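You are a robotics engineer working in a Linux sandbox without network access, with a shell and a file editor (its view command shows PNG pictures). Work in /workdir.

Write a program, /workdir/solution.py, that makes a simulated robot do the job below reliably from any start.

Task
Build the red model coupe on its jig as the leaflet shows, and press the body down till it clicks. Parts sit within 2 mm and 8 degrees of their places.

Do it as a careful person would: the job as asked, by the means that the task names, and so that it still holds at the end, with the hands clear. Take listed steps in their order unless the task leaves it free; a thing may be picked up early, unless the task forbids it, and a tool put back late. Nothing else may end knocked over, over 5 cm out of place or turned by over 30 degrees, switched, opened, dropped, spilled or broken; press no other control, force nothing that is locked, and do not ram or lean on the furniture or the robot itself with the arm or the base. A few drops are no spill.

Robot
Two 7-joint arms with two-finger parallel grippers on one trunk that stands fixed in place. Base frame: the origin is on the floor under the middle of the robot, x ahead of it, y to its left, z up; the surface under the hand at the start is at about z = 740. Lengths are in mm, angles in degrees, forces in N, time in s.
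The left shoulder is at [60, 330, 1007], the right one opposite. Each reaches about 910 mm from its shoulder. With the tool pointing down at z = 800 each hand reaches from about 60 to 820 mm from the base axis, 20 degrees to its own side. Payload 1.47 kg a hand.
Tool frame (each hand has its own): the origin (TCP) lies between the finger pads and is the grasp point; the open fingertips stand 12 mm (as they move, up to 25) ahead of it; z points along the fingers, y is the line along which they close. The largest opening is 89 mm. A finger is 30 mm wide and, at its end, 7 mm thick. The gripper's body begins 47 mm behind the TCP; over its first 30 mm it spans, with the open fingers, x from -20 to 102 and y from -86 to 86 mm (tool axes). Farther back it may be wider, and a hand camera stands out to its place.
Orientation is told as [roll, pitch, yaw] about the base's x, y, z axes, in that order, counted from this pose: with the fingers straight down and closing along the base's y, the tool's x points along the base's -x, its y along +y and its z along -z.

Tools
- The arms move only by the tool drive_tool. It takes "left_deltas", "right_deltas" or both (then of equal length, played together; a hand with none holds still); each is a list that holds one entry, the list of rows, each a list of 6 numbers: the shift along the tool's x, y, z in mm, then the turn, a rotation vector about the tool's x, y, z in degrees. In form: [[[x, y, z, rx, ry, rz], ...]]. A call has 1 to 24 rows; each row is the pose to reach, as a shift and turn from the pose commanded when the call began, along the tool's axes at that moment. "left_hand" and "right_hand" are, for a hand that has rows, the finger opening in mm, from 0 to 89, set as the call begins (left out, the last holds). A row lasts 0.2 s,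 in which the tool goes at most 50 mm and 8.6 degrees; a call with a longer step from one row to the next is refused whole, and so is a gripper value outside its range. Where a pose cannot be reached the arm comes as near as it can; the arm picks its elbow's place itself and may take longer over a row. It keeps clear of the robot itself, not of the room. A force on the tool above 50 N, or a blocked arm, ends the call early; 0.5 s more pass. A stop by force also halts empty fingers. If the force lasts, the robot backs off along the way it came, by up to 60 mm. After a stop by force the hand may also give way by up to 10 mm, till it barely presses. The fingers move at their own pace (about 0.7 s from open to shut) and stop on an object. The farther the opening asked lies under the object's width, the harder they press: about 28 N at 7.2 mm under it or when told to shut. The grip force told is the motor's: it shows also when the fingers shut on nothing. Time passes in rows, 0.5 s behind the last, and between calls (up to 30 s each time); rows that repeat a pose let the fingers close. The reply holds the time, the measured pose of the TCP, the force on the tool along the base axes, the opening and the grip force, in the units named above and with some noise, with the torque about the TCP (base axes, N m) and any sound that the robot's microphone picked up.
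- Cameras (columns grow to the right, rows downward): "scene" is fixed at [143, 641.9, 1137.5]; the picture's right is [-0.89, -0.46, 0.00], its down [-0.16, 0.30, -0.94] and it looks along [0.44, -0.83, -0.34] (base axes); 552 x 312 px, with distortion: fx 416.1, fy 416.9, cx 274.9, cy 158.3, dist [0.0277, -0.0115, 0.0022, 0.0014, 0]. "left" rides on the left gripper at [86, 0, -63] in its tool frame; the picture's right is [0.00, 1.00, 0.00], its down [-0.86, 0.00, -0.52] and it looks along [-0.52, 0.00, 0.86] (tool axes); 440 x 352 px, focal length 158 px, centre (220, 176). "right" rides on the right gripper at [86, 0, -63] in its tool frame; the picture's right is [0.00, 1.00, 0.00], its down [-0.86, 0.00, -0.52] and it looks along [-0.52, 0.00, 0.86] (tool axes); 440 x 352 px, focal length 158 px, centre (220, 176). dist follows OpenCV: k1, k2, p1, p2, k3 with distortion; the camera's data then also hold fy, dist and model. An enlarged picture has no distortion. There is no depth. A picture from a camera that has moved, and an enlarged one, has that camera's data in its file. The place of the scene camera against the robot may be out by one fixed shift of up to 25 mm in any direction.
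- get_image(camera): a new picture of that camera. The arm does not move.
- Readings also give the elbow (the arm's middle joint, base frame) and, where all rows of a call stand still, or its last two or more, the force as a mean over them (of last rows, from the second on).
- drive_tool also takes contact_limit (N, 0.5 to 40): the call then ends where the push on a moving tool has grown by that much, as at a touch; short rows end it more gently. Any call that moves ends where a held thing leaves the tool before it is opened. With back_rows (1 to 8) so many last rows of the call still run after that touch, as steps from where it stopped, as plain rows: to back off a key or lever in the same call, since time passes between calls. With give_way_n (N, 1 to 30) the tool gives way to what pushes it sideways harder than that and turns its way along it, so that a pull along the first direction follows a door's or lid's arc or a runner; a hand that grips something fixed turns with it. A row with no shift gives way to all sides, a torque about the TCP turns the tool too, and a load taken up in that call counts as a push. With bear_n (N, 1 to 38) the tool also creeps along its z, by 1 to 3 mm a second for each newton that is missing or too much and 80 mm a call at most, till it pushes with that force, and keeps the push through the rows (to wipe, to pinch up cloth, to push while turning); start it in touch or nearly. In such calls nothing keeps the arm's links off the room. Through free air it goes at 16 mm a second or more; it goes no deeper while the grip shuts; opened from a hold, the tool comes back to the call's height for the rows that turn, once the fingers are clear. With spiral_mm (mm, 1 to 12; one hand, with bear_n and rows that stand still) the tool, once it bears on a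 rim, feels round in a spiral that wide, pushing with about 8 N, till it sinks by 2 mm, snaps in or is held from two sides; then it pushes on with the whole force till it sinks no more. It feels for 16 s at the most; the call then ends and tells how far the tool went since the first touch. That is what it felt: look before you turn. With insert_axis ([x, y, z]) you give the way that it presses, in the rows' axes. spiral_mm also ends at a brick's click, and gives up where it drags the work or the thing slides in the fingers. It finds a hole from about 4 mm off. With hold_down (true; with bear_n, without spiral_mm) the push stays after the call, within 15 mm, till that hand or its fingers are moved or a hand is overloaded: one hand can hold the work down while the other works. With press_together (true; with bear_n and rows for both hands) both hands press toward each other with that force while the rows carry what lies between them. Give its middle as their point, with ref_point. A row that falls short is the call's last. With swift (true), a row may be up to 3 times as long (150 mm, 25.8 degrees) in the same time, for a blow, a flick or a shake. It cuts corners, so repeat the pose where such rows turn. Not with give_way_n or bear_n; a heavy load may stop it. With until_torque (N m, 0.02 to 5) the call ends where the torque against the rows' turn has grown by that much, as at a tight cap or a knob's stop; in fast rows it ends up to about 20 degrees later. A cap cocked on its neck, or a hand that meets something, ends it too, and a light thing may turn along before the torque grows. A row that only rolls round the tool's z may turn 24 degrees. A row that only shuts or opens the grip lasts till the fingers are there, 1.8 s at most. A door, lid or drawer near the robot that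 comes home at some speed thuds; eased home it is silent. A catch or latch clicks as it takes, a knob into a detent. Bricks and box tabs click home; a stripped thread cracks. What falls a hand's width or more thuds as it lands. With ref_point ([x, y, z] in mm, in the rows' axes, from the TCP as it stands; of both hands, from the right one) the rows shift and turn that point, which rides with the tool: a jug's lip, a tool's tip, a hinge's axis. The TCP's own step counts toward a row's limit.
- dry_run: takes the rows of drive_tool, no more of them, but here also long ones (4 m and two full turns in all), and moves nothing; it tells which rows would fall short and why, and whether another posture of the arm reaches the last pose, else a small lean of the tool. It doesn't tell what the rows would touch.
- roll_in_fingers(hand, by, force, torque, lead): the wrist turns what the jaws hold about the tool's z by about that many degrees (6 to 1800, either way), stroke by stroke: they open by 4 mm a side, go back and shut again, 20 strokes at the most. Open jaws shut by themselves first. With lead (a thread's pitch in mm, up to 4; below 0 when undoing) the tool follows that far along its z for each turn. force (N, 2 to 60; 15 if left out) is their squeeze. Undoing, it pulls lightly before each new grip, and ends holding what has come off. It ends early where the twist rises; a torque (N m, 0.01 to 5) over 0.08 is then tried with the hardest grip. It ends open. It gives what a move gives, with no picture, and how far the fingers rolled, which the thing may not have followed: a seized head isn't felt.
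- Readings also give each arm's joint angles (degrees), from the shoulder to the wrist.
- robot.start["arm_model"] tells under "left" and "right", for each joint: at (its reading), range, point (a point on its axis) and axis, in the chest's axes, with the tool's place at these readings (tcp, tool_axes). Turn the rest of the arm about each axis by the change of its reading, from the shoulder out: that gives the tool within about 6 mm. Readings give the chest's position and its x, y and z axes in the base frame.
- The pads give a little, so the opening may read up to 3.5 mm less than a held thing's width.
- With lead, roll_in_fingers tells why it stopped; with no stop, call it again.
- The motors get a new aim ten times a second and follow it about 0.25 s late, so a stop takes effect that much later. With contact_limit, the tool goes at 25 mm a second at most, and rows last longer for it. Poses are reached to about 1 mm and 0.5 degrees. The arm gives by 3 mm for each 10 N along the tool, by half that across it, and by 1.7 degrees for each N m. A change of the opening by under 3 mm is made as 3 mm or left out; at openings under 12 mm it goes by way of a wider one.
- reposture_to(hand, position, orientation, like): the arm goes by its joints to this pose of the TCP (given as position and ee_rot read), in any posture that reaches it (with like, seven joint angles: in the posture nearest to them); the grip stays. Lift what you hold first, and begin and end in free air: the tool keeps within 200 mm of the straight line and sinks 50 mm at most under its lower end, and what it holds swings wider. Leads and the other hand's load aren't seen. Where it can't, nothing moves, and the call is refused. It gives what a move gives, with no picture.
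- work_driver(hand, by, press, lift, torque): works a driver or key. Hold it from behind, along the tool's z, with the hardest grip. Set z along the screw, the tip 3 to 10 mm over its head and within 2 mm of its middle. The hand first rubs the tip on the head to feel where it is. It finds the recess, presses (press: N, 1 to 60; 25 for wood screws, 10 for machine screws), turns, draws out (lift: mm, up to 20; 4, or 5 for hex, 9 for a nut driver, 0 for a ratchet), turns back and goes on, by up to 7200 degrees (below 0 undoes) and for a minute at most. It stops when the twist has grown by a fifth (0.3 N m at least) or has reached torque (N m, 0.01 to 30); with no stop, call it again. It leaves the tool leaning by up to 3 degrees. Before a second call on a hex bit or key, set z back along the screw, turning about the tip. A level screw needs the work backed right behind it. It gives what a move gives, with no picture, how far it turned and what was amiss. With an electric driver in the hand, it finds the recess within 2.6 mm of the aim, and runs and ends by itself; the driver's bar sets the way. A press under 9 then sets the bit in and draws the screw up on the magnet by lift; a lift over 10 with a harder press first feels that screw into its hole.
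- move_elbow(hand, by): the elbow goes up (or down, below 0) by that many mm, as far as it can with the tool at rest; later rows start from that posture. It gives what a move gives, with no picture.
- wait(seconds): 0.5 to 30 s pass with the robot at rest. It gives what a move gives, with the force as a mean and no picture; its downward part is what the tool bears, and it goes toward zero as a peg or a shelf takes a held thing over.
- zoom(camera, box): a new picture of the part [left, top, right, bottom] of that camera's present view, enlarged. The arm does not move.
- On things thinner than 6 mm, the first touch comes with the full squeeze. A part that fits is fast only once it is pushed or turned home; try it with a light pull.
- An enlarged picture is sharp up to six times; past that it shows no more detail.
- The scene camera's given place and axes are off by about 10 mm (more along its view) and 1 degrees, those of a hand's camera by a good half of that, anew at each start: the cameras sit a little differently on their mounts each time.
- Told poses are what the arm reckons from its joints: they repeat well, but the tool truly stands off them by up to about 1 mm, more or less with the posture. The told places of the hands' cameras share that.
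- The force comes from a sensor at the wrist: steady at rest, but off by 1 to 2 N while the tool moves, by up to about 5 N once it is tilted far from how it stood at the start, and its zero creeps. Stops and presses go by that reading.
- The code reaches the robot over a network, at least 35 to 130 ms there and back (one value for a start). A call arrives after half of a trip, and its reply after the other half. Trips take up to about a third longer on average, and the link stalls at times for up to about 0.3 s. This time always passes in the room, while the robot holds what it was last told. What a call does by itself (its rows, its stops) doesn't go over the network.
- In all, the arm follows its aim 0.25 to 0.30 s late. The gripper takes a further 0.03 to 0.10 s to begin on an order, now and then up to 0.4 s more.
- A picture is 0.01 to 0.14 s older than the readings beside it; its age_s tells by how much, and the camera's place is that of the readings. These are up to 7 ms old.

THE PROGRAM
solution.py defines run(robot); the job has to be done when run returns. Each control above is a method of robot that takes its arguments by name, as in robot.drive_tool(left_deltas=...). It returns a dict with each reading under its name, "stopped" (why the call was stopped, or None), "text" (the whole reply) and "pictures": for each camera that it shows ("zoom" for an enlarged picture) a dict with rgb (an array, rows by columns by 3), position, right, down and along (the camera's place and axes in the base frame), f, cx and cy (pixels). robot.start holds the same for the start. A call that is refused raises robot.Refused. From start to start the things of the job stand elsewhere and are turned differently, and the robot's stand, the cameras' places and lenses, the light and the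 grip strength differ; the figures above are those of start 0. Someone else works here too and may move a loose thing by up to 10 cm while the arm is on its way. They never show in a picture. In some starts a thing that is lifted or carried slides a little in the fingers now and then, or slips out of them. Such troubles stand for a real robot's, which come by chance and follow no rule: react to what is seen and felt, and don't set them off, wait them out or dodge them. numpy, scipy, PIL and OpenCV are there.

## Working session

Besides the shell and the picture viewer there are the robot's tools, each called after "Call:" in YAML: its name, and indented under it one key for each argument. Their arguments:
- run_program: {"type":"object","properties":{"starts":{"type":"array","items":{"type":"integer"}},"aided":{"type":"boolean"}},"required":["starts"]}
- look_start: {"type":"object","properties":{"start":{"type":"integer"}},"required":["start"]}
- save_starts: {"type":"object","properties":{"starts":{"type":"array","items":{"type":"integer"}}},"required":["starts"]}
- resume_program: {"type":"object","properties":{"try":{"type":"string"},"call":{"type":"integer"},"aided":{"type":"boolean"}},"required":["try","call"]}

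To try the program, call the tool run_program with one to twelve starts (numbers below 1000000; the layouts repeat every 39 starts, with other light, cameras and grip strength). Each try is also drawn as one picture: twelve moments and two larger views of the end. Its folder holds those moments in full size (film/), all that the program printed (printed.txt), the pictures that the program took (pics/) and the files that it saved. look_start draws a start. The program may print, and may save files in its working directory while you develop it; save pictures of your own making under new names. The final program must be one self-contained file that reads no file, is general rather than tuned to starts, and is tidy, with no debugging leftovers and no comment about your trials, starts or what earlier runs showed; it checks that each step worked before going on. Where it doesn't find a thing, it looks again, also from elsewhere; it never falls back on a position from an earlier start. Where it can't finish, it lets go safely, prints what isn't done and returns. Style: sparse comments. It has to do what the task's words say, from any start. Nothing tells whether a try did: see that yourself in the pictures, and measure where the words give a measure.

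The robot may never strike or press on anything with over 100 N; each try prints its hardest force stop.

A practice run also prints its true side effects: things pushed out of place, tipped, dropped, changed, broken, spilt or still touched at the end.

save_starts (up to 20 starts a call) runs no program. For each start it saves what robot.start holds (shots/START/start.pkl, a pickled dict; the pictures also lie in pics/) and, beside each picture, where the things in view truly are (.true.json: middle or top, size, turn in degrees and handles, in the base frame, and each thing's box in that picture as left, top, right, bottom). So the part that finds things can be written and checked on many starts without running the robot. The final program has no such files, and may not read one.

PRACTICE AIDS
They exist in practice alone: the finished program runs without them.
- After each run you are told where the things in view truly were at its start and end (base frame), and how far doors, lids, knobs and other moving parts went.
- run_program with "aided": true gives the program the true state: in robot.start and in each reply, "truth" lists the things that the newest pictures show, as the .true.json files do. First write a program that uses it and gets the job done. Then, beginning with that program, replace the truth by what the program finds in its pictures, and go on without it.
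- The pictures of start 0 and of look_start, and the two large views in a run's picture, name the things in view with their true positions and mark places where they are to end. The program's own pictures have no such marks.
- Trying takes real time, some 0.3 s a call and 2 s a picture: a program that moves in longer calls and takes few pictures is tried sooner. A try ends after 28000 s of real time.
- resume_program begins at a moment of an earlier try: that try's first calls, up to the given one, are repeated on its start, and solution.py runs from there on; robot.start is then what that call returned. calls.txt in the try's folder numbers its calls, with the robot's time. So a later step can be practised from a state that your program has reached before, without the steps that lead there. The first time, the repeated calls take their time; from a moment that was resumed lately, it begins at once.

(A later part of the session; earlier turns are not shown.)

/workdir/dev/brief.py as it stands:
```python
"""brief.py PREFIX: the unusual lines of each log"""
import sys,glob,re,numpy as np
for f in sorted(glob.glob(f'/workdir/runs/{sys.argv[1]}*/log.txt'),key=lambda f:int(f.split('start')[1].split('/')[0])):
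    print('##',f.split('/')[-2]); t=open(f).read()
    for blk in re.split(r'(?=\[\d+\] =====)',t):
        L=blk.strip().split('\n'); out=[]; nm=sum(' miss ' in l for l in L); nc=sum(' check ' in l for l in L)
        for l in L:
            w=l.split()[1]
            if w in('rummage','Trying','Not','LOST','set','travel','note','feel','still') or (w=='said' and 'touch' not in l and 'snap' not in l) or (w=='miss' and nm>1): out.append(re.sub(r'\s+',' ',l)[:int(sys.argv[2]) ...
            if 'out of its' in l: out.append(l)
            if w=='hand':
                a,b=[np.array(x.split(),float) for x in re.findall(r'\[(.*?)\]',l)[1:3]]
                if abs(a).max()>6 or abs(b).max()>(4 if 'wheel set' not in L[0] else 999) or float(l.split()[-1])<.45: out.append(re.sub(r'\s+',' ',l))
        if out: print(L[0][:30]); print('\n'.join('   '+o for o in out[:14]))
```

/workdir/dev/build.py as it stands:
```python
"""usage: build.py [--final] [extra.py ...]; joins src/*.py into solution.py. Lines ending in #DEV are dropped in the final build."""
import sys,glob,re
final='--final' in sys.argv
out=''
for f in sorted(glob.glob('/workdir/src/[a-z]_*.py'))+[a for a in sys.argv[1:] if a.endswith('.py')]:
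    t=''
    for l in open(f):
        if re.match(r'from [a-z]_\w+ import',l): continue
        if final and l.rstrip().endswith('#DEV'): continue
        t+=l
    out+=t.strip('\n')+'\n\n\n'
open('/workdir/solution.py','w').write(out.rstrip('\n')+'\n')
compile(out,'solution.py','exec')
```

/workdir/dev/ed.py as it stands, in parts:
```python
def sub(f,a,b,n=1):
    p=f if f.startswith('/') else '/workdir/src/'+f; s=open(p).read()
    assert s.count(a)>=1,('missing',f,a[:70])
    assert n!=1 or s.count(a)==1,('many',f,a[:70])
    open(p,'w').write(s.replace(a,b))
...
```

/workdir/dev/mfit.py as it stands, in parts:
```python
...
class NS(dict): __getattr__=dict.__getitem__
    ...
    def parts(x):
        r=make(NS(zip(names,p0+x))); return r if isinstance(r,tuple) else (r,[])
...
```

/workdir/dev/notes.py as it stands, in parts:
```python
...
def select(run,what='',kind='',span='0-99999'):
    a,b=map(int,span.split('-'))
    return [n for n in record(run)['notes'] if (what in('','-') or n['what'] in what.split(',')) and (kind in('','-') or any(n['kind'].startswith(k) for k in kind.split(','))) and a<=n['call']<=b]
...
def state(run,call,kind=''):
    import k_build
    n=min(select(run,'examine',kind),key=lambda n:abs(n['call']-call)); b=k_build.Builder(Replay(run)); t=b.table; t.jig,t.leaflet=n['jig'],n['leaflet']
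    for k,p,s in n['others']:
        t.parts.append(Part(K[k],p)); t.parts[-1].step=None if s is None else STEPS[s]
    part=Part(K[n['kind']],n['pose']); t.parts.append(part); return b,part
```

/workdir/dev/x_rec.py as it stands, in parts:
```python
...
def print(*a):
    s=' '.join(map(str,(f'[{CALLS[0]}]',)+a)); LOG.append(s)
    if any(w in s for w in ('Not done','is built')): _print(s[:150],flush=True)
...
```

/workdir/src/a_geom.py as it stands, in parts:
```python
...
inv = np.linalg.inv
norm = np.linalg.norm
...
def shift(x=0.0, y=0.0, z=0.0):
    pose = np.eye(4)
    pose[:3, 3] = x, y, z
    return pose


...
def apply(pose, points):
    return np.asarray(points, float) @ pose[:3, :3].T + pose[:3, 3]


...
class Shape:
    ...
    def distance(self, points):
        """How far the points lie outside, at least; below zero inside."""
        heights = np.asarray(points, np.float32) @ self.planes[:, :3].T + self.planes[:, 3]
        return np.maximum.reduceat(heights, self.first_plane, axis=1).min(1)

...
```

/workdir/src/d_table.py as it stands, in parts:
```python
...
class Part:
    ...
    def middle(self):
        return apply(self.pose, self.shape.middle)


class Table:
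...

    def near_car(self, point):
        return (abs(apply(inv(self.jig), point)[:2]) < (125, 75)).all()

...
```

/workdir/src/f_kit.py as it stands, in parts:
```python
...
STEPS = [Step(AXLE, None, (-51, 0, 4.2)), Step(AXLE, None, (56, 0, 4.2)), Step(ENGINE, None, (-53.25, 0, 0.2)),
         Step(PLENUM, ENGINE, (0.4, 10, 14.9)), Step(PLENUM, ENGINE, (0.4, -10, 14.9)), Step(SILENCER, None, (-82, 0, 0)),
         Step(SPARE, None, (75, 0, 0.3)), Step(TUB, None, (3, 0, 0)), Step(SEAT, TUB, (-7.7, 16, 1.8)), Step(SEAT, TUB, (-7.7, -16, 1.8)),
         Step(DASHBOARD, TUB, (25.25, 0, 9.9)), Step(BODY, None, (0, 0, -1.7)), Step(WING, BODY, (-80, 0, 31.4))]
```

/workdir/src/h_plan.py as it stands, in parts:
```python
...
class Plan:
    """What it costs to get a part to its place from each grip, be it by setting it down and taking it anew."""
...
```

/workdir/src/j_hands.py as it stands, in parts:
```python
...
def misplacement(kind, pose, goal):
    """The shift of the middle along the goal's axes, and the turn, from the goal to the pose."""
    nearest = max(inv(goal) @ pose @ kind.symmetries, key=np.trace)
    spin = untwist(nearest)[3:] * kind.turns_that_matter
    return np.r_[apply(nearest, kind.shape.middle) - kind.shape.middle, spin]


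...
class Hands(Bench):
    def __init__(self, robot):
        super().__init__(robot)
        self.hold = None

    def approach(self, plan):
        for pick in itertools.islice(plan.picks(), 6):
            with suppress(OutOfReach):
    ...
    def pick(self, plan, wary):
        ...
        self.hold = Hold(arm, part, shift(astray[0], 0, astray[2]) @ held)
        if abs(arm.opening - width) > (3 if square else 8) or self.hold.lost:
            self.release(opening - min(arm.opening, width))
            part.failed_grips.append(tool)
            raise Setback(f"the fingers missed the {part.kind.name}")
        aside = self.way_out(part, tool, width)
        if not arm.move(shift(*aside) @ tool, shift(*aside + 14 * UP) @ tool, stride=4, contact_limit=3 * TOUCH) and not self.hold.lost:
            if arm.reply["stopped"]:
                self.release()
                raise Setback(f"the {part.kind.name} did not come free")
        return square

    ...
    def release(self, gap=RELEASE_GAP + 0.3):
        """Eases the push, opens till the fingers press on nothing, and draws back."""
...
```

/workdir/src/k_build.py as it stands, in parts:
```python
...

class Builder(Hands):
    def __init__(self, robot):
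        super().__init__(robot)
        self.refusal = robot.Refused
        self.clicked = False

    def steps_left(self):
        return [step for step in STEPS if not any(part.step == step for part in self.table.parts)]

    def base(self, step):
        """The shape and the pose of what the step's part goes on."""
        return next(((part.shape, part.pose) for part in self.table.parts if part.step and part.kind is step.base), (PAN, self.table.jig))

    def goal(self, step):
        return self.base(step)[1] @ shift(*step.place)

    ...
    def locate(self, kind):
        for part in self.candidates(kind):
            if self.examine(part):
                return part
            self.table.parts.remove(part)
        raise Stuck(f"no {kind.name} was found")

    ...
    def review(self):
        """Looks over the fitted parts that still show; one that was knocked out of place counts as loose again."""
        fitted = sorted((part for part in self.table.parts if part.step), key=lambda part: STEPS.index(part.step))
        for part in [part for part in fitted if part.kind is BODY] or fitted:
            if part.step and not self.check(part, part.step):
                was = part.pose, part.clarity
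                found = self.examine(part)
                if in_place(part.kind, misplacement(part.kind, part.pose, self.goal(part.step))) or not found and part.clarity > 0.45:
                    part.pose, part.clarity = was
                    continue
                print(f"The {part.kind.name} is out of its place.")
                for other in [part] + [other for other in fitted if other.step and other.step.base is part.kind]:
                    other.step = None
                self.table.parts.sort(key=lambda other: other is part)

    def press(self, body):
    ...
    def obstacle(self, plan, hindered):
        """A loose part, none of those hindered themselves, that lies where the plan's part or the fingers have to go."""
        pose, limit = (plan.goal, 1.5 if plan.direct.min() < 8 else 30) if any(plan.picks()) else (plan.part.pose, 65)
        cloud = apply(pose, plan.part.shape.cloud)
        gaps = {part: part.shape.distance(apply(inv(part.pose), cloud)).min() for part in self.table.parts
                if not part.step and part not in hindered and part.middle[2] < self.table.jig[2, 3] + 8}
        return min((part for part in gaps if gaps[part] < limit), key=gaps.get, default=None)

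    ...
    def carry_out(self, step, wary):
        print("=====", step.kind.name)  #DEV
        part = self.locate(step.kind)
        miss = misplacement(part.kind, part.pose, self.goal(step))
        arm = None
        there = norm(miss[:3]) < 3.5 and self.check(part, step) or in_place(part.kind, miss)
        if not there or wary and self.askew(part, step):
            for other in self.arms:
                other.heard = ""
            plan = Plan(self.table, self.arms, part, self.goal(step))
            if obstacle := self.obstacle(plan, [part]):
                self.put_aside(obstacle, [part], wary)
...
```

```bash
cd /workdir/dev && NV=2 C=3 S=1.2 python3 notes.py 036_start107 examine plenum 320-350; cat ../src/i_bench.py
```

```text
4
from h_plan import *  #DEV

# ---------------------------------------------------------------- looking over the bench

# For one survey after another, from the board's middle and to either side: the camera's x and y, and the y that it looks at
STATIONS = [((10, 300, 190), (-130, 70, 190)),
            ((-20, 440, 380), (-160, 320, 190), (10, 90, 190)), ((-160, 440, 380), (10, 300, 190), (-130, 70, 190))]
LEAST_GAIN = 60  # of a part that is truly there, over three close views


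def note(*_): pass  #DEV


class Bench:
    """Both arms and the table. One arm works while the other waits aside."""

    def __init__(self, robot):
        self.arms = [Arm(robot, side) for side in ("right", "left")]
        self.table = Table()
        self.stations = itertools.chain(STATIONS[:1], itertools.cycle(STATIONS[1:]))

    def park(self, arm, x=330, y=440, z=980):
        spot = tool_pose([x, y * arm.sign, z])
        spot = self.table.cleared(arm, tool_pose(spot[:3, 3], arm.bearing(spot) + np.clip(arm.wrist_turn(arm.pose), 70, 290)))
        if norm((arm.pose - spot)[:3, 3]) > 20:
            self.table.travel(arm, spot)

    def make_way(self, arm):
        self.park(self.arms[arm is self.arms[0]])

    def go(self, arm, tool, opening=None):
        self.make_way(arm)
        self.table.travel(arm, tool, opening)

    def nearer_arm(self, point):
        return self.arms[int(point[1] > 0)]

    def set_up(self):
        """Finds the jig and trues both cameras on it."""
        table, waiting = self.table, self.arms[::-1]
        for veer, arm in itertools.product((0, 15, -12, 25), self.arms[::-1]):
            if arm not in waiting:
                continue
            try:
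                self.make_way(arm)
                jig = calibrate(table, arm, find_jig(table, arm) if table.jig is None else table.jig, veer)
            except Setback as setback:
                print(f"Trying again: {setback}.")
                continue
            if table.jig is None:
                table.jig = jig
            arm.offset = (table.jig - jig)[:3, 3]
            waiting.remove(arm)
        if waiting:
            raise Stuck("the cameras do not make out the jig")

    def look_down(self, eye, patch, half):
        arm = self.nearer_arm(eye)
        self.go(arm, vantage(self.table, arm, eye, patch + lattice(half - 30, 40))[1], WIDEST)
        view = overview(arm, patch[:2] - half, patch[:2] + half, patch[2])
        true_up(view, self.table.jig)
        map_paints(view, self.table.jig)
        return view

    def survey(self, wanted, ruled_out):
        """Finds the loose parts anew, from other places each time."""
        table = self.table
        middle = apply(table.jig, np.r_[BOARD_BOUNDS.mean(0), MAT_Z])
        stations = sorted((dy * side, aside * side, dx) for dx, dy, aside in next(self.stations) for side in SIDES)
        views = [self.look_down(middle + [dx, dy, 400], middle + [-40, aside, 5], 270) for dy, aside, dx in stations]
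        if table.leaflet is None:
            table.leaflet = find_leaflet(views, table.jig)
        last_seen = [(part.kind, part.middle) for part in table.parts if not part.step]
        table.parts = [part for part in table.parts if part.step]
        for shape, pose in table.things():
            if shape is not BOARD:
                account_for(views, shape, pose)
        table.parts += [Part(kind, pose) for kind, pose in find_parts(wanted, views, table.jig, ruled_out, last_seen)]
        print("survey", *[p.kind.name[:4] + "%d,%d" % tuple(p.middle[:2]) for p in table.parts if not p.step])  #DEV
        return views

    def rummage(self, kind, last_seen):
        """Yields what may be a part of this kind that has fallen onto the car or close by it."""
        table, shape = self.table, kind.shape
        middle = apply(table.jig, 10 * UP)
        views = [self.look_down(middle + [dx, dy, 250], middle, 170) for dx, dy in ((10, -90), (-90, 0), (10, 90))]
        for view, (other, pose) in itertools.product(views, table.things()):
            if other is not BOARD:
                discount(view, other, pose, kind.paint)
        spots = [spot for spot in likely_spots(kind, views, table.jig @ shift(z=25), 16 / shape.radius) if table.near_car(spot)]
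        for spot in spots[:2] + sorted(spots[2:], key=lambda spot: norm((spot - last_seen)[:2]))[:16]:
            pose = max(fits_on_heap(kind, spot, views, table.things(), table.level), key=lambda fit: edge_gain(shape, views, fit))
            print("rummage", spot.round(), apply(pose, shape.middle).round(), round(edge_gain(shape, views, pose)), edge_support(shape, views, pose).round(2))  #DEV
            if edge_support(shape, views, pose) > 0.45:
                table.parts.append(Part(kind, pose))
                yield table.parts[-1]

    def viewpoints(self, arm, part):
        """Poses from which the camera sees the part close by, with the direction to the camera and a cost for each."""
        lens, options = arm.lens, []
        points = apply(part.pose, part.shape.skin[:30])
        for azimuth, slant in itertools.product(range(0, 360, 30), (20, 40)):
            direction = apply(turn(z=azimuth) @ turn(y=-slant), UP)
            for distance, aside, pitch in itertools.product((125, 160, 220), (0, -50, 50, -90, 90), (0, 20, -15, 40)):
                tool = arm.viewpoint(part.middle + direction * (distance + part.shape.radius), azimuth + aside, pitch)
                lens.pose, lens.blockers = tool @ CAMERA, [(FINGER, pose) for pose in finger_poses(tool, WIDEST)]
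                if arm.strain(tool) < 0.7 and self.table.admits(arm, tool) and lens.shows(points, 25).all():
                    lens.blockers = self.table.things(part)
                    options.append((tool, direction, distance / 400 + abs(aside) / 600 - lens.shows(points + 1.5 * UP).mean()))
                    break
        return options

    def look_at(self, arm, part, border):
        view = arm.look(apply(part.pose, part.shape.corners), border)
        return self.table.hiding(view, part.shape, part.pose)

    def tour(self, part, count, arm=None):
        """Takes a camera to places close by the part, in directions well apart; yields the arm at each."""
        first = arm or self.nearer_arm(part.middle)
        taken = []
        for arm in sorted(self.arms, key=lambda other: other is not first):
            options = self.viewpoints(arm, part) if len(taken) < count else []
            while options and len(taken) < count:
                costs = [cost + abs(arm.wrist_turn(tool) - arm.wrist_turn(arm.pose)) / 1500 + direction[2]
                         + 3 * sum(np.exp(-angle(direction, other) / 25) for other in taken) for tool, direction, cost in options]
                tool, direction, _ = options.pop(int(np.argmin(costs)))
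                with suppress(OutOfReach):
                    self.go(arm, tool, WIDEST)
                    taken.append(direction)
                    yield arm
        if not taken:
            raise Setback(f"no camera gets near the {part.kind.name}")

    def examine(self, part):
        """Settles how the part lies; tells whether it is there at all, and not some other part in its stead."""
        table, kind, shape = self.table, part.kind, part.shape
        views = [self.look_at(arm, part, 14) for arm in self.tour(part, 3)]
        guesses = [search(shape, views, [part.pose @ twin], lattice(7, 0.7, (-2, 0, 2)), 0.5, 1)[0] for twin in [np.eye(4)] + kind.twins]
        fits = close_fits(kind, guesses, part.middle, views, table.jig)
        if max(edge_gain(shape, views, pose) for pose in fits) < 2 * LEAST_GAIN:
            fits += fits_on_heap(kind, part.middle, views, table.things(part), table.level)
        scores = [edge_gain(shape, views, pose) * (1 + 0.05 * kind.upright(pose)) for pose in fits]
        part.pose = fits[int(np.argmax(scores))]
        if kind is SPARE:  # its faces look alike; if it has tipped off the board, its top faces outward
            part.pose = max(part.pose, part.pose @ kind.twins[0], key=lambda pose: pose[:3, 2] @ (part.middle - table.jig[:3, 3] + 500 * UP))
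        part.clarity = edge_support(shape, views, part.pose)
        print("examine", kind.name, np.sort(np.round(scores).astype(int))[::-1][:5], part.clarity.round(2), part.middle.round(1), round(angle(part.pose[:3, 2], UP)))  #DEV
        note("examine", views, part)  #DEV
        if part.clarity < 0.4 or max(scores) < LEAST_GAIN:
            return False
        rivals = [other for other in SMALL_KINDS if other is not kind and max(scores) < 2.5 * LEAST_GAIN and not part.step]
        gains = [edge_gain(other.shape, views, pose) for other in rivals for pose in close_fits(other, [], part.middle, views, table.jig)
                 if clash(shape, part.pose, other.shape, pose)]
        if rivals: print("rivals", np.sort(np.round(gains))[::-1][:4])  #DEV
        return max(gains, default=0) < 1.2 * max(scores)
```

View /workdir/dev/v.png

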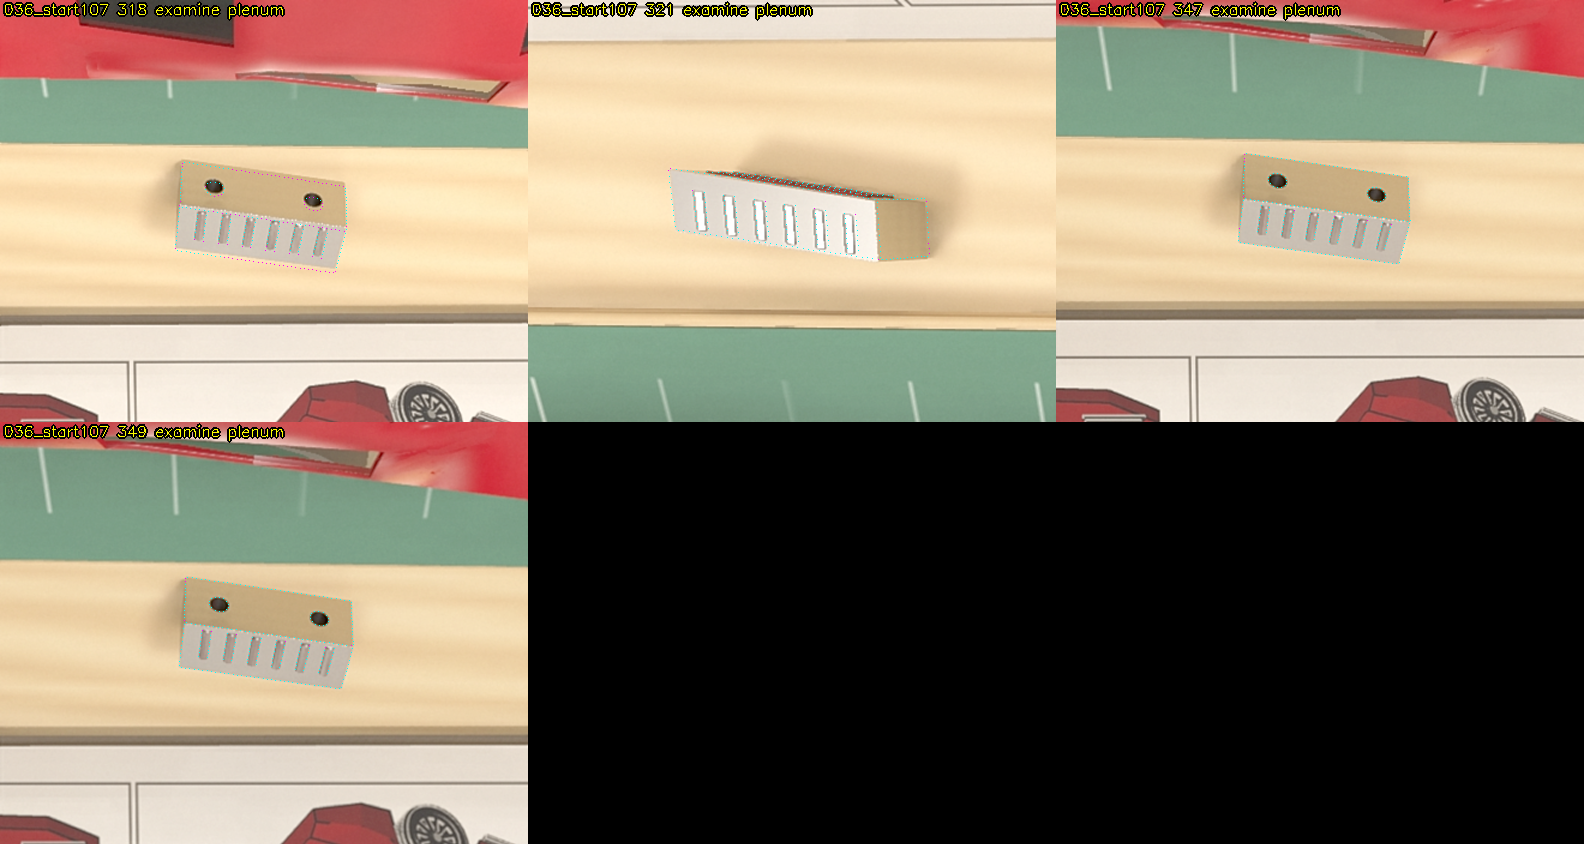

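```bash
cd /workdir/dev && cat > t50.py <<'E'
from notes import *
import k_build
from k_build import *
np.set_printoptions(suppress=True,linewidth=200,legacy='1.25')
b,part=state('036_start107',349,'plenum')
t=b.table
for p in t.parts: print(p.kind.name,p.middle.round(),bool(p.step))
print(t.jig[:3,3])
E
python3 t50.py
```

```text
wheel set [680. -42. 771.] True
body [713. -45. 826.] False
tub [ 787. -402.  758.] False
dashboard [ 670. -299.  757.] False
spare wheel [ 576. -221.  750.] False
seat [ 687. -210.  765.] False
seat [ 584. -144.  765.] False
engine [681. -40. 778.] True
wing [ 561. -372.  746.] False
wheel set [ 681. -149.  771.] True
plenum [456.  -4. 744.] False
silencer [677. 236. 746.] False
plenum [ 876. -104.  745.] False
[680.84933877 -93.09263159 767.26786967]
```

```bash
cd /workdir/dev && cat >> t50.py <<'E'
step=[s for s in STEPS if s.kind.name=='plenum'][0]
def picks():
    plan=Plan(t,b.arms,part,b.goal(step)); return plan,any(plan.picks())
body=[p for p in t.parts if p.kind.name=='body'][0]
print('phantom',picks()[1])
n=select('036_start107','examine','body')[0]
body.pose=shift(-6,-18,0)@n['pose']
plan,ok=picks(); print('true place',ok, b.obstacle(plan,[part]) and b.obstacle(plan,[part]).kind.name)
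t.parts.remove(body); print('no body',picks()[1])
E
time python3 t50.py | tail -6; cat ed.py
```

```text
plenum [ 876. -104.  745.] False
[680.84933877 -93.09263159 767.26786967]
phantom False
true place False body
  pick right cost 17.1 w30 lean 46 gap 6.0 True
no body True
def sub(f,a,b,n=1):
    p=f if f.startswith('/') else '/workdir/src/'+f; s=open(p).read()
    assert s.count(a)>=1,('missing',f,a[:70])
    assert n!=1 or s.count(a)==1,('many',f,a[:70])
    open(p,'w').write(s.replace(a,b))
def between(f,a,b,new):
    p='/workdir/src/'+f; s=open(p).read(); i=s.index(a); j=s.index(b,i) if b else len(s)
    open(p,'w').write(s[:i]+new+s[j:])
real	0m13.247s
user	0m14.884s
sys	0m0.440s
```

```bash
cd /workdir/dev && cat > e.py <<'E'
from ed import *
sub('j_hands.py','''        self.hold = None

    def approach''','''        self.hold = None
        self.fallen = None  # the part that last slipped out of the fingers, till it is found again

    def approach''')
sub('j_hands.py','''#DEV
            self.release()
''','''#DEV
            self.fallen = hold.part
            self.release()
''')
sub('k_build.py','''        pose, limit = (plan.goal, 1.5 if plan.direct.min() < 8 else 30) if any(plan.picks()) else (plan.part.pose, 65)
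        cloud = apply(pose, plan.part.shape.cloud)
        gaps = {part: part.shape.distance(apply(inv(part.pose), cloud)).min() for part in self.table.parts
                if not part.step and part not in hindered and part.middle[2] < self.table.jig[2, 3] + 8}
''','''        pose, limit = (plan.goal, 1.5 if plan.direct.min() < 8 else 30) if any(plan.picks()) else (plan.part.pose, 90)
        cloud = apply(pose, plan.part.shape.cloud)
        gaps = {part: part.shape.distance(apply(inv(part.pose), cloud)).min() for part in self.table.parts
                if not part.step and part not in hindered and not rides_on(part, plan.part)}
''')
sub('k_build.py','''class Builder(Hands):''','''def rides_on(part, base):
    places = [base.pose @ shift(*step.place) for step in STEPS if step.kind is part.kind and step.base is base.kind]
    return any(norm(misplacement(part.kind, part.pose, place)[:3]) < 10 for place in places)


class Builder(Hands):''')
sub('k_build.py','''                self.table.parts.sort(key=lambda other: other is part)
''','''                self.table.prefer(part)
''')
sub('d_table.py','''    def near_car(''','''    def prefer(self, part):
        """Makes it the first of the loose parts of its kind."""
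        self.parts.sort(key=lambda other: other is part)

    def near_car(''')
sub('k_build.py','''        part = self.locate(step.kind)
''','''        if fallen := self.fallen:
            self.fallen = None
            self.table.prefer(fallen)
            if fallen.kind is not step.kind:
                self.locate(fallen.kind)
        part = self.locate(step.kind)
''')
E
python3 e.py && cat ../src/f_kit.py ../src/g_find.py
```

```text
from e_cal import *  #DEV

# ---------------------------------------------------------------- the kit

HALF_TURN = turn(z=180)


def righting(up):
    """The least turn that makes this direction point up."""
    return turn(*unit(np.cross(up, UP) + [1e-6, 0, 0]) * angle(up, UP))


class Kind:
    """A sort of part. Its symmetries leave it the same; its twins only look nearly the same.

    A hold is the axis along which the fingers close, the block that they close on, and a cost."""

    def __init__(self, name, shape, paint, holds, symmetries=(), twins=(), from_behind=0.0):
        self.name, self.shape, self.paint, self.holds = name, shape, list(PAINTS).index(paint), holds
        self.from_behind = from_behind  # the cost of a grip that shows the camera only the part's back
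        self.symmetries = np.array([np.eye(4), *symmetries])
        spins = np.array([untwist(symmetry)[3:] for symmetry in self.symmetries])
        self.turns_that_matter = ~((abs(spins) > 1) & (norm(spins, axis=1, keepdims=True) < 20)).any(0)
        self.twins = [shift(*shape.middle) @ twin @ shift(*-shape.middle) for twin in twins]
        self.centre = shape.skin.mean(0)
        faces = np.unique(ConvexHull(shape.corners).equations.round(4), axis=0)
        self.face_ups, self.face_heights = -faces[:, :3], -(faces[:, :3] @ self.centre + faces[:, 3])
        self.ups = np.array([UP])  # the ways in which it can lie, upright first
        for up in self.face_ups[self.settled(np.vstack([np.eye(3)[:2], -np.eye(3)]))]:
            if (self.symmetries[:, :3, :3] @ up @ self.ups.T).max() < 0.95:
                self.ups = np.vstack([self.ups, up])
        self.stances = [righting(up) for up in self.ups]
        self.stance_of_face = (self.face_ups @ self.symmetries[:, :3, :3] @ self.ups.T).max(0).argmax(1)

    def settled(self, ups):
        """The face that it comes to lie on, let go with each of these ways up."""
        first, onward = ((ways @ (self.face_ups.T / self.face_heights)).argmax(-1) for ways in (ups, self.face_ups))
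        return onward[onward[onward[onward]]][first]

    def upright(self, pose):
        return (pose @ self.symmetries)[:, 2, 2].max() > 0.8

    def toppled(self, pose):
        """The pose that it tips into when it is let go on a level top."""
        foot = min(apply(pose, self.shape.corners), key=lambda corner: corner[2])
        return shift(*foot) @ righting(pose[:3, :3] @ self.face_ups[self.settled(pose[2, :3])]) @ shift(*-foot) @ pose

    def lying(self, attitude, spot):
        """The pose with the middle over the spot and the lowest point level with it."""
        return shift(*spot - np.r_[apply(attitude, self.shape.middle)[:2], apply(attitude, self.shape.corners)[:, 2].min()]) @ attitude

    @cached_property
    def grips(self):
        """The tool's poses in the part's frame, with the width and the cost of each."""
        tools, widths, costs = [], [], []
        for axis, block, penalty in self.holds:
            frame = shift(*block.mean(0)) @ dict(x=turn(z=90), y=turn(), z=turn(x=90))[axis] @ DOWN
            length, width, height = np.ptp(apply(inv(frame), block), axis=0)
            face = apply(frame, lattice(7, 1)[:, [0, 2, 1]] / 15 * [length, 0, height])
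            for pitch, flip in itertools.product([0] if len(self.symmetries) > 30 else range(0, 360, 15), (0, 180)):
                turned = frame @ turn(y=pitch) @ turn(z=flip)
                x, _, z = apply(inv(turned), face).T
                for side, depth in itertools.product((0, -4, 4, -7, 7, -10, 10, -14, 14), np.arange(z.min() + 3, z.max() + 4, max(1.2, z.max() / 4))):
                    covered = (abs(x - side) < 14.5) & (z < depth - 0.7) & (z > depth - 34)
                    area = covered.mean() * length * height
                    if area > min(20, 0.5 * length * height):
                        lever = norm((face[covered].mean(0) - block.mean(0))[:2])
                        tools.append(turned @ shift(side, 0, depth - tip_reach(width)))
                        widths.append(width)
                        costs.append(penalty + 6 / np.sqrt(area) + 0.08 * lever + 0.01 * abs(side))
        tools = np.array(tools)
        return self.unhindered(tools, np.array(widths), costs + self.from_behind * ((tools @ CAMERA)[:, 0, 3] < 0), 1.3)

    def unhindered(self, tools, widths, costs, deeper):
        """Those grips in which the open fingers, even so much deeper, stay off the part itself."""
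        free = np.ones(len(tools), bool)
        for width in set(widths):
            free[widths == width] = room_around(tools[widths == width] @ shift(z=deeper), hand_boxes(width + 3, width + 3), self.shape.cloud) > 0.5
        return tools[free], widths[free], costs[free]


AXLE = Kind("wheel set", axle_shape(), "black",
            [("y", box(-9, 9, -38.5, 38.5, -9, 9), 0), ("y", box(-9, 9, 28.5, 38.5, -12, 12), 3), ("x", box(-13, 13, 29.5, 37.5, -3, 3), 3)],
            [turn(z=way) @ turn(y=roll) for way in (0, 180) for roll in range(0, 360, 10)][1:])
ENGINE = Kind("engine", engine_shape(), "steel",
              [("x", box(-18.3, 19.3, -12, 12, 5, 14.5), 0), ("y", box(-14, 14, -20.35, 20.35, 8.5, 14.5), 0)], twins=[HALF_TURN])
PLENUM = Kind("plenum", plenum_shape(), "steel", [(axis, box(-15.05, 15.05, -5.55, 5.55, 0, 9), cost) for axis, cost in zip("xyz", (0, 1, 1))],
              [HALF_TURN])
SILENCER = Kind("silencer", silencer_shape(), "bronze",
                [("y", box(-5.5, 5.5, -21.05, 21.05, 0, 12), 0), ("x", box(-7.4, 5.55, -21, 21, 0, 12), 1.5), ("z", box(-5.5, 5.5, -21, 21, 0, 12), 1)],
                twins=[HALF_TURN])
SPARE = Kind("spare wheel", spare_shape(), "yellow", [("y", box(-4, 4, -11, 11, 0.5, 7.5), 0), ("z", box(-8, 8, -8, 8, 0, 8), 1)],
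             [turn(z=yaw) for yaw in range(15, 360, 15)], twins=[turn(x=180)])
TUB = Kind("tub", tub_shape(), "red", [("y", box(-18, 18, -32.25, 32.25, 0, 14), 0), ("x", box(-33.95, 33.95, -20, 20, 0, 9.7), 0.3)])
SEAT = Kind("seat", seat_shape(), "tan",
            [("y", box(-16.5, -13.5, -6.8, 6.8, 22.5, 30), 0), ("y", box(-12, -8, -9.05, 9.05, 5, 20), 0), ("y", box(-11, 11, -9.65, 9.65, 0, 4), 0.3),
             ("z", box(-2, 10, -9, 9, 0, 5.8), 1.5)], from_behind=1.5)
DASHBOARD = Kind("dashboard", dashboard_shape(), "red",
                 [("y", box(-6, 6, -29, 29, 0, 8.9), 0), ("x", box(-6.05, 6.05, -25, 6, 0, 8.9), 1), ("z", box(-6, 6, -25, 6, 0, 8.9), 1.5)])
BODY = Kind("body", body_shape(), "red", [("y", box(-12, 20, -39.8, 39.8, 7, 21), 0)])
WING = Kind("wing", wing_shape(), "black", [("y", box(-8.8, 7.8, -34.08, 34.08, 4.1, 12.7), 0), ("x", box(-7.9, 7.3, -20, 20, 6, 10.7), 3)],
            twins=[HALF_TURN])
SMALL_KINDS = [ENGINE, PLENUM, SILENCER, SEAT, DASHBOARD]
PLAINEST_FIRST = [[BODY], [TUB], [DASHBOARD], [SPARE], [SEAT], [ENGINE], [WING], [AXLE], [SILENCER, PLENUM]]

Step = namedtuple("Step", "kind base place")  # a part, the part that it goes on (None: the floor pan) and its place there
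STEPS = [Step(AXLE, None, (-51, 0, 4.2)), Step(AXLE, None, (56, 0, 4.2)), Step(ENGINE, None, (-53.25, 0, 0.2)),
         Step(PLENUM, ENGINE, (0.4, 10, 14.9)), Step(PLENUM, ENGINE, (0.4, -10, 14.9)), Step(SILENCER, None, (-82, 0, 0)),
         Step(SPARE, None, (75, 0, 0.3)), Step(TUB, None, (3, 0, 0)), Step(SEAT, TUB, (-7.7, 16, 1.8)), Step(SEAT, TUB, (-7.7, -16, 1.8)),
         Step(DASHBOARD, TUB, (25.25, 0, 9.9)), Step(BODY, None, (0, 0, -1.7)), Step(WING, BODY, (-80, 0, 31.4))]
from f_kit import *  #DEV

# ---------------------------------------------------------------- finding the parts in overviews


def ramp(value, zero, one):
    return np.clip((value - zero) / (one - zero), 0, 1).astype(np.float32)


def unlike(traits, usual, spreads):
    return np.sqrt(sum(((traits[..., i] - usual[..., i]) / spread) ** 2 for i, spread in enumerate(spreads)))


def true_up(view, jig):
    """Turns the camera a trifle, so that the mat and the pan show where they are."""
    def layout(step):
        return [(shape, view, view.pose @ inv(view.pose @ turn(*step)) @ jig) for shape in (MAT, PAN)]
    view.pose = view.pose @ turn(*adjust(layout, [0.1] * 3, (3.5, 2.5, 1.5, 1.1)))


def map_paints(view, jig):
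    """Marks, paint by paint, what stands out from the mat and the table."""
    on_board = view.silhouette(BOARD.solids[:1], jig)
    inner = cv2.erode(view.silhouette(MAT.solids, jig).astype(np.uint8), disc(7)) > 0
    view.credit = np.where(view.silhouette(BOARD.solids[:1], jig, 3) & ~inner, 0.35, 1).astype(np.float32)
    mat = on_board & greenish(view.plain)
    traits = cv2.transform(view.plain, np.array([[1, -1, 0], [0, 1, -1], [1 / 3] * 3]))
    bare, usual = (mat, MAT_TRAITS) if mat.mean() > 0.05 else (~on_board, WOOD_TRAITS)
    traits += np.float32(usual) - np.median(traits[bare][::11], axis=0)
    small, table = traits[::6, ::6], ~on_board[::6, ::6]
    wood = np.median(small[table], axis=0) if table.any() else np.zeros(3)
    for spread in ((0.05, 0.08, 0.4), (0.04, 0.07, 0.15)):
        weight = (table * np.exp(-unlike(small, wood, spread) ** 2) + 1e-5)[..., None] * np.ones(3)
        wood = cv2.GaussianBlur(small * weight, (0, 0), 6) / cv2.GaussianBlur(weight, (0, 0), 6)
    odd_wood = ramp(unlike(traits, cv2.resize(np.float32(wood), view.size), (0.1, 0.16, 0.25)), 0.6, 1.2)
    odd_mat = ramp(unlike(traits, np.float32(MAT_TRAITS), (0.2, 0.25, 0.8)), 0.7, 1.2)
    odd = np.where(inner, odd_mat, np.minimum(odd_mat, odd_wood))
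    odd = cv2.morphologyEx(cv2.morphologyEx(odd, cv2.MORPH_CLOSE, disc(3)), cv2.MORPH_OPEN, disc(7))
    view.paints = np.array([to_bytes(odd * math.prod(ramp(np.minimum(traits[..., i] - low, high - traits[..., i]), -0.1, 0)
                                                     for i, (low, high) in enumerate(ranges))) for ranges in PAINTS.values()])
    view.paints[:, view.silhouette(BOARD.solids[1:], jig, 2)] = 0
    for finger, pose in view.source.blockers:
        view.paints[:, view.silhouette(finger.solids[:5], pose, 12)] = 0


def account_for(views, shape, pose):
    """Keeps a known thing from being taken for another."""
    for view in views:
        view.paints[:, view.silhouette(shape.solids, pose, 3)] = 0
        view.blockers.append((shape, pose))


def discount(view, shape, pose, paint):
    """Lets a known thing's own edges and paint count for less, so that what lies on it stands out."""
    index = shape.edges_seen(apply(inv(pose), view.eye), len(shape.points))
    for pixel in view.project(apply(pose, shape.points[index])).round().astype(int).tolist():
        cv2.circle(view.credit, pixel, 1, 0.4, -1)
    own = view.silhouette(shape.solids, pose, 2)
    view.paints[paint, own] = view.paints[paint, own] * (1 - 0.7 * view.paints[paint, own].sum() / max(255 * own.sum(), 1))
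    view.blockers.append((shape, shift(z=-1.0) @ pose))


def find_leaflet(views, jig):
    foot = jig @ shift(0, BOARD_BOUNDS[1, 1] + 40, TABLE_Z)
    guesses = [foot @ shift(x, y) @ turn(z=90 + yaw) for x in range(-120, 121, 40) for y in (-20, 20) for yaw in np.arange(-8, 8, 0.7)]
    fits = [refine(LEAFLET_FOOT, views, pose, (5, 3, 2), (10, 10, 0.01, 0.01, 0.01, 2))
            for pose in search(LEAFLET_FOOT, views, guesses, lattice(20, 2), 1.6, 6)]
    return max(fits, key=lambda pose: edge_support(LEAFLET_FOOT, views, pose) * paint_support(LEAFLET_FOOT, views, pose))


def likely_spots(kind, views, jig, apart):
    """Where the overviews show most of the kind's paint and little else around it, best first and so many radii apart."""
    grid = apply(jig, np.dstack(np.meshgrid(np.arange(-620, 620, 2.0), np.arange(-420, 360, 2.0), MAT_Z + kind.shape.middle[2])))
    total = count = 0
    for view in views:
        pixels = view.project(grid)
        inside = ((pixels > 0) & (pixels < view.size - 1)).all(2)
        total, count = total + np.array([sample(view.paints[i], pixels) for i in (kind.paint, -1)]) / 255 * inside, count + inside
    painted, taken = total / np.maximum(count, 1)
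    radius = kind.shape.radius
    area = cv2.GaussianBlur(cv2.filter2D(4 * painted, -1, disc(int(radius) + 1).astype(float)), (0, 0), radius / 8)
    area *= (area > 0.15 * radius ** 2) / (1 + (cv2.GaussianBlur(taken, (0, 0), radius * 0.7) / 0.25) ** 3)
    while area.any():
        spot = grid.reshape(-1, 3)[area.argmax()]
        area[norm(grid - spot, axis=2) < apart * radius] = 0
        yield spot


def attitudes(kind, stances):
    """The stances at every yaw that makes a difference."""
    found = []
    for stance, yaw in itertools.product(stances, np.arange(0, 360, min(12, 260 / kind.shape.radius))):
        attitude = turn(z=yaw) @ stance
        if not found or np.einsum("sij,aij->sa", attitude @ kind.symmetries[1:], found).max(initial=0) < 3.982:
            found.append(attitude)
    return found


def ways_to_lie(kind, stances, spot, jig):
    """The poses that a part may have at a spot: on the mat, the table or the pan, or slanted over the board's edge."""
    local, radius = apply(inv(jig), spot), kind.shape.radius
    beyond = beyond_board(local)
    floors = ((MAT_Z, beyond.max() < 15), (TABLE_Z, beyond.max() > -10), (0, abs(local[0]) < 95 and abs(local[1]) < 38))
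    rests = [(np.eye(4), z) for z, possible in floors if possible]
    for axis in np.flatnonzero((abs(beyond - 5) < radius) & (beyond.max() < radius + 5)):
        outward = np.eye(3)[axis] * np.sign(local[axis])
        rests += [(turn(*np.cross(UP, outward) * slant), TABLE_Z) for slant in (7, 15, 25, 37, 50) if slant < 900 / radius]
    return [jig @ kind.lying(slope @ attitude, np.r_[local[:2], z]) for attitude in attitudes(kind, stances) for slope, z in rests]


def close_fits(kind, guesses, spot, views, jig):
    """The guesses, and the likeliest poses in each stance at the spot, refined on close views."""
    lying = [pose for stance in kind.stances for pose in search(kind.shape, views, ways_to_lie(kind, [stance], spot, jig), lattice(7, 0.7), 0.6, 2)]
    return [refine(kind.shape, views, pose, (2, 1.5, 1, 0.6, 0.4), most=250) for pose in guesses + lying]


def fits_on_heap(kind, spot, views, things, level):
    """Likely poses of a part that lies near the spot, at any slant, on whatever is there."""
    shape, corner, shifts = kind.shape, spot[:2] - 120, lattice(8, 1.3)
    cloud = np.vstack([apply(pose, other.cloud) for other, pose in things])
    relief = np.full((240, 240), level, np.float32)
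    np.maximum.at(relief, tuple((cloud[:, :2] - corner).clip(0, 239).astype(int).T), cloud[:, 2])
    relief = cv2.morphologyEx(relief, cv2.MORPH_CLOSE, disc(7))

    def lifts(pose):
        points = apply(pose, shape.cloud[::len(shape.cloud) // 120])
        return (relief[tuple((points[:, None, :2] + shifts[:, :2] - corner).astype(int).T)] - points[:, 2]).max(1)

    slopes = [turn(*apply(turn(z=way), [slant, 0, 0])) for slant in range(0, 50, 14) for way in np.arange(0, 360, 840 / max(slant, 1))]
    top = np.r_[spot[:2], relief[110:130, 110:130].max()]
    poses = [kind.lying(slope @ attitude, top) for attitude in attitudes(kind, kind.stances) for slope in slopes]
    steepest = copy.copy(max(views, key=lambda view: unit(view.eye - spot)[2]))
    steepest.blockers, steepest.source = [], None
    poses = search(shape, views, search(shape, [steepest], poses, shifts, 1.0, 250, lifts), lattice(2, 1, (-2, 0, 2, 4)), 0.8, 14)
    return [refine(shape, views, pose, (3, 2, 1.5, 1, 0.6), most=200) for pose in poses]


def paint_support(shape, views, pose):
    """The view that shows the paint best counts most, since a shiny part may mirror the table."""
    values = []
    for view in views:
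        index = shape.skin_seen(apply(inv(pose), view.eye))
        index = index[view.shows(apply(pose, shape.skin[index]))]
        column, row = view.project(apply(pose, shape.skin[index])).round().astype(int).T
        values.append(view.paints[shape.paint[index], row, column] * 0.7 + view.paints[-1, row, column] * 0.3)
    shares = [some.sum() / 255 / (len(some) + 2) for some in [np.concatenate(values)] + values]
    return (shares[0] + max(shares)) / 2


def likeness(kind, views, pose):
    """From 0 to 1: edges where they are due, the right paints inside the outline, and none just outside it."""
    shape = kind.shape
    rings = [view.silhouette(shape.solids, pose, 8) & ~view.silhouette(shape.solids, pose, 2) for view in views]
    spilt = np.mean([view.paints[kind.paint][ring].sum() / max(255 * ring.sum(), 1) for view, ring in zip(views, rings)])
    return edge_support(shape, views, pose) * paint_support(shape, views, pose) ** 1.5 * (1 - spilt)


def fit_at(kind, stances, spot, views, jig):
    shape = kind.shape
    views = sorted((view for view in views if view.shows(spot[None], 20)[0]), key=lambda view: norm(view.project(spot) - view.size / 2))[:2]
    if not views:
        return 0.0, shift(*spot)
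    guesses = search(shape, views, ways_to_lie(kind, stances, spot, jig), lattice(7 + 0.3 * shape.radius, 1.3), 0.9, 6)
    fits = [refine(shape, views, pose, (2.5, 2, 1.5, 1), (3, 3, 2, 6, 6, 8), 200) for pose in guesses]
    return max(((likeness(kind, views, pose) * (1 if kind.upright(pose) else 0.75), pose) for pose in fits), key=lambda fit: fit[0])


def clash(shape, pose, other, other_pose):
    near = norm(apply(pose, shape.middle) - apply(other_pose, other.middle)) < shape.radius + other.radius
    return near and (other.distance(apply(inv(other_pose) @ pose, shape.skin[:300])) < 1).mean() > 0.15


def find_parts(wanted, views, jig, ruled_out, last_seen=()):
    """(kind, pose) for as many of the wanted kinds as the views show: the plainest finds first, fallen parts last."""
    wanted, found = list(wanted), []

    def candidates(rivals, ways, apart, spare):
        """Each spot goes to the one of these kinds that fits it best."""
        fits = []
        for kind in rivals:
            spots = itertools.chain((place for other, place in last_seen if other is kind), likely_spots(kind, views, jig, apart))
            for spot in itertools.islice((spot for spot in spots if is_open(kind, spot)), wanted.count(kind) + spare):
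                if sum(other is kind and score > 0.4 for other, score, _ in fits) >= wanted.count(kind):
                    break
                if not any(score > 0.4 and norm((apply(pose, other.shape.middle) - spot)[:2]) < 9 for other, score, pose in fits):
                    fits.append(max(((other, *fit_at(other, other.stances[:ways], spot, views, jig)) for other in rivals if is_open(other, spot)),
                                    key=lambda fit: fit[1]))
        return fits

    def is_open(kind, spot):
        return kind in wanted and not any(other is kind and norm((spot - place)[:2]) < kind.shape.radius for other, place in ruled_out)

    def accept(fits, least):
        for kind, score, pose in sorted(fits, key=lambda fit: -fit[1] * fit[0].shape.radius ** 0.5):
            if score > least and kind in wanted and not any(clash(kind.shape, pose, other.shape, at) for other, at in found):
                wanted.remove(kind)
                found.append((kind, pose))
                account_for(views, kind.shape, pose)
                find_parts.scores[id(pose)] = (score, least)  #DEV

    find_parts.scores = {}  #DEV
    for apart, spare, least in ((1.1, 4, 0.27), (0.6, 9, 0.2), (1.1, 18, 0.2)):
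        for rivals in PLAINEST_FIRST:
            accept(candidates([kind for kind in rivals if kind in wanted], 1, apart, spare), least)
    accept([fit for kind in dict.fromkeys(wanted) for fit in candidates([kind], None, 1.1, 5)], 0.06)
    return found
```

```bash
cd /workdir/dev && cat > e.py <<'E'
from ed import *
sub('k_build.py','''        if fallen := self.fallen:
            self.fallen = None
            self.table.prefer(fallen)
            if fallen.kind is not step.kind:
                self.locate(fallen.kind)
''','''        if self.fallen:
            self.table.prefer(self.fallen)
            if self.fallen.kind is not step.kind:
                self.locate(self.fallen.kind)
            self.fallen = None
''')
E
python3 e.py && cd .. && python3 dev/build.py dev/x_rec.py && python3 dev/brief.py 036 120 | grep -v rummage | grep -v "no way was found" | head -70
```

```text
## 036_start77
[155] ===== engine
   [170] set down 4.8 [435. 5. 739.] 15.0
[402] ===== seat
   [417] set down 14.4 [435. 5. 739.] 25.0
[424] ===== seat
   [442] set down 6.4 [435. 5. 739.] 25.0
## 036_start79
[36] ===== wheel set
   [96] Trying again: the wheel set has moved.
[453] ===== seat
   [479] hand [-0. 0.1 -0.4] [ 0.1 5.5 -0.2] 0.64
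## 036_start85
[195] ===== plenum
   [209] set down 13.4 [436. 11. 739.] 20.0
[215] ===== plenum
   [235] set down 7.6 [436. 11. 739.] 55.0
[413] ===== seat
   [428] set down 7.8 [436. -4. 739.] 55.0
[474] ===== seat
   [503] hand [ 0. -0.1 -0.4] [0. 4.4 0.2] 0.62
[513] ===== dashboard
   [525] Trying again: the dashboard has moved.
## 036_start90
[488] ===== seat
   [508] hand [ 0.9 -0.1 -1.4] [0.4 5.2 0.2] 0.6
   [513] hand [ 0.8 0. -1. ] [-0.5 4.5 -0.3] 0.61
   [513] miss 0.1 [ 0.8 -0.5 1.6 -0.4 -4.6 0.2] [ 1. -0.6 1.5]
   [526] feel sank 2.2 [-0.2 -1.4] [ 0.2 -1. 1.3]
   [528] miss 0.3 [1.6 0.4 0.2 0.6 0.8 0.2] [0.1 0.9 1.3]
## 036_start104
[35] ===== wheel set
   [95] note obstacle plenum
   [116] set down 4.8 [450. -4. 740.] 0.0
[160] ===== wheel set
   [181] said ['stopped in row 8 (right hand): the held thing left the tool; the commanded pose is now the measured one'] [
   [181] Trying again: the right arm was stopped on its way.
   [181] LOST wheel set [-122. -46. 51.]
[184] ===== wheel set
[436] ===== silencer
   [463] hand [-0. 0.3 -0. ] [-0.2 -0.1 0. ] 0.41
[787] ===== wing
   [804] hand [0. 0.4 0.5] [-6. 0.9 0.1] 0.75
## 036_start107
[34] ===== wheel set
   [105] note obstacle plenum
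   [119] set down 5.5 [455. -4. 739.] 27.0
[316] ===== plenum
   [323] note obstacle body
   [339] set down 4.8 [395. 176. 739.] 30.0
   [340] said ['stopped in row 5 (right hand): the held thing left the tool; the commanded pose is now the measured one'] [
   [340] Trying again: the right arm was stopped on its way.
   [340] LOST body [-48. 32. 59.]
[343] ===== plenum
[347] ===== plenum
[349] ===== plenum
[352] ===== plenum
[355] ===== plenum
[357] ===== plenum
[359] ===== plenum
[361] ===== plenum
[363] ===== plenum
[366] ===== plenum
[369] ===== plenum
[371] ===== plenum
[373] ===== plenum
   [375] Not done: the plenum could not be fitted. Still to be fitted: plenum, plenum, silencer, spare wheel, tub, seat, se
```

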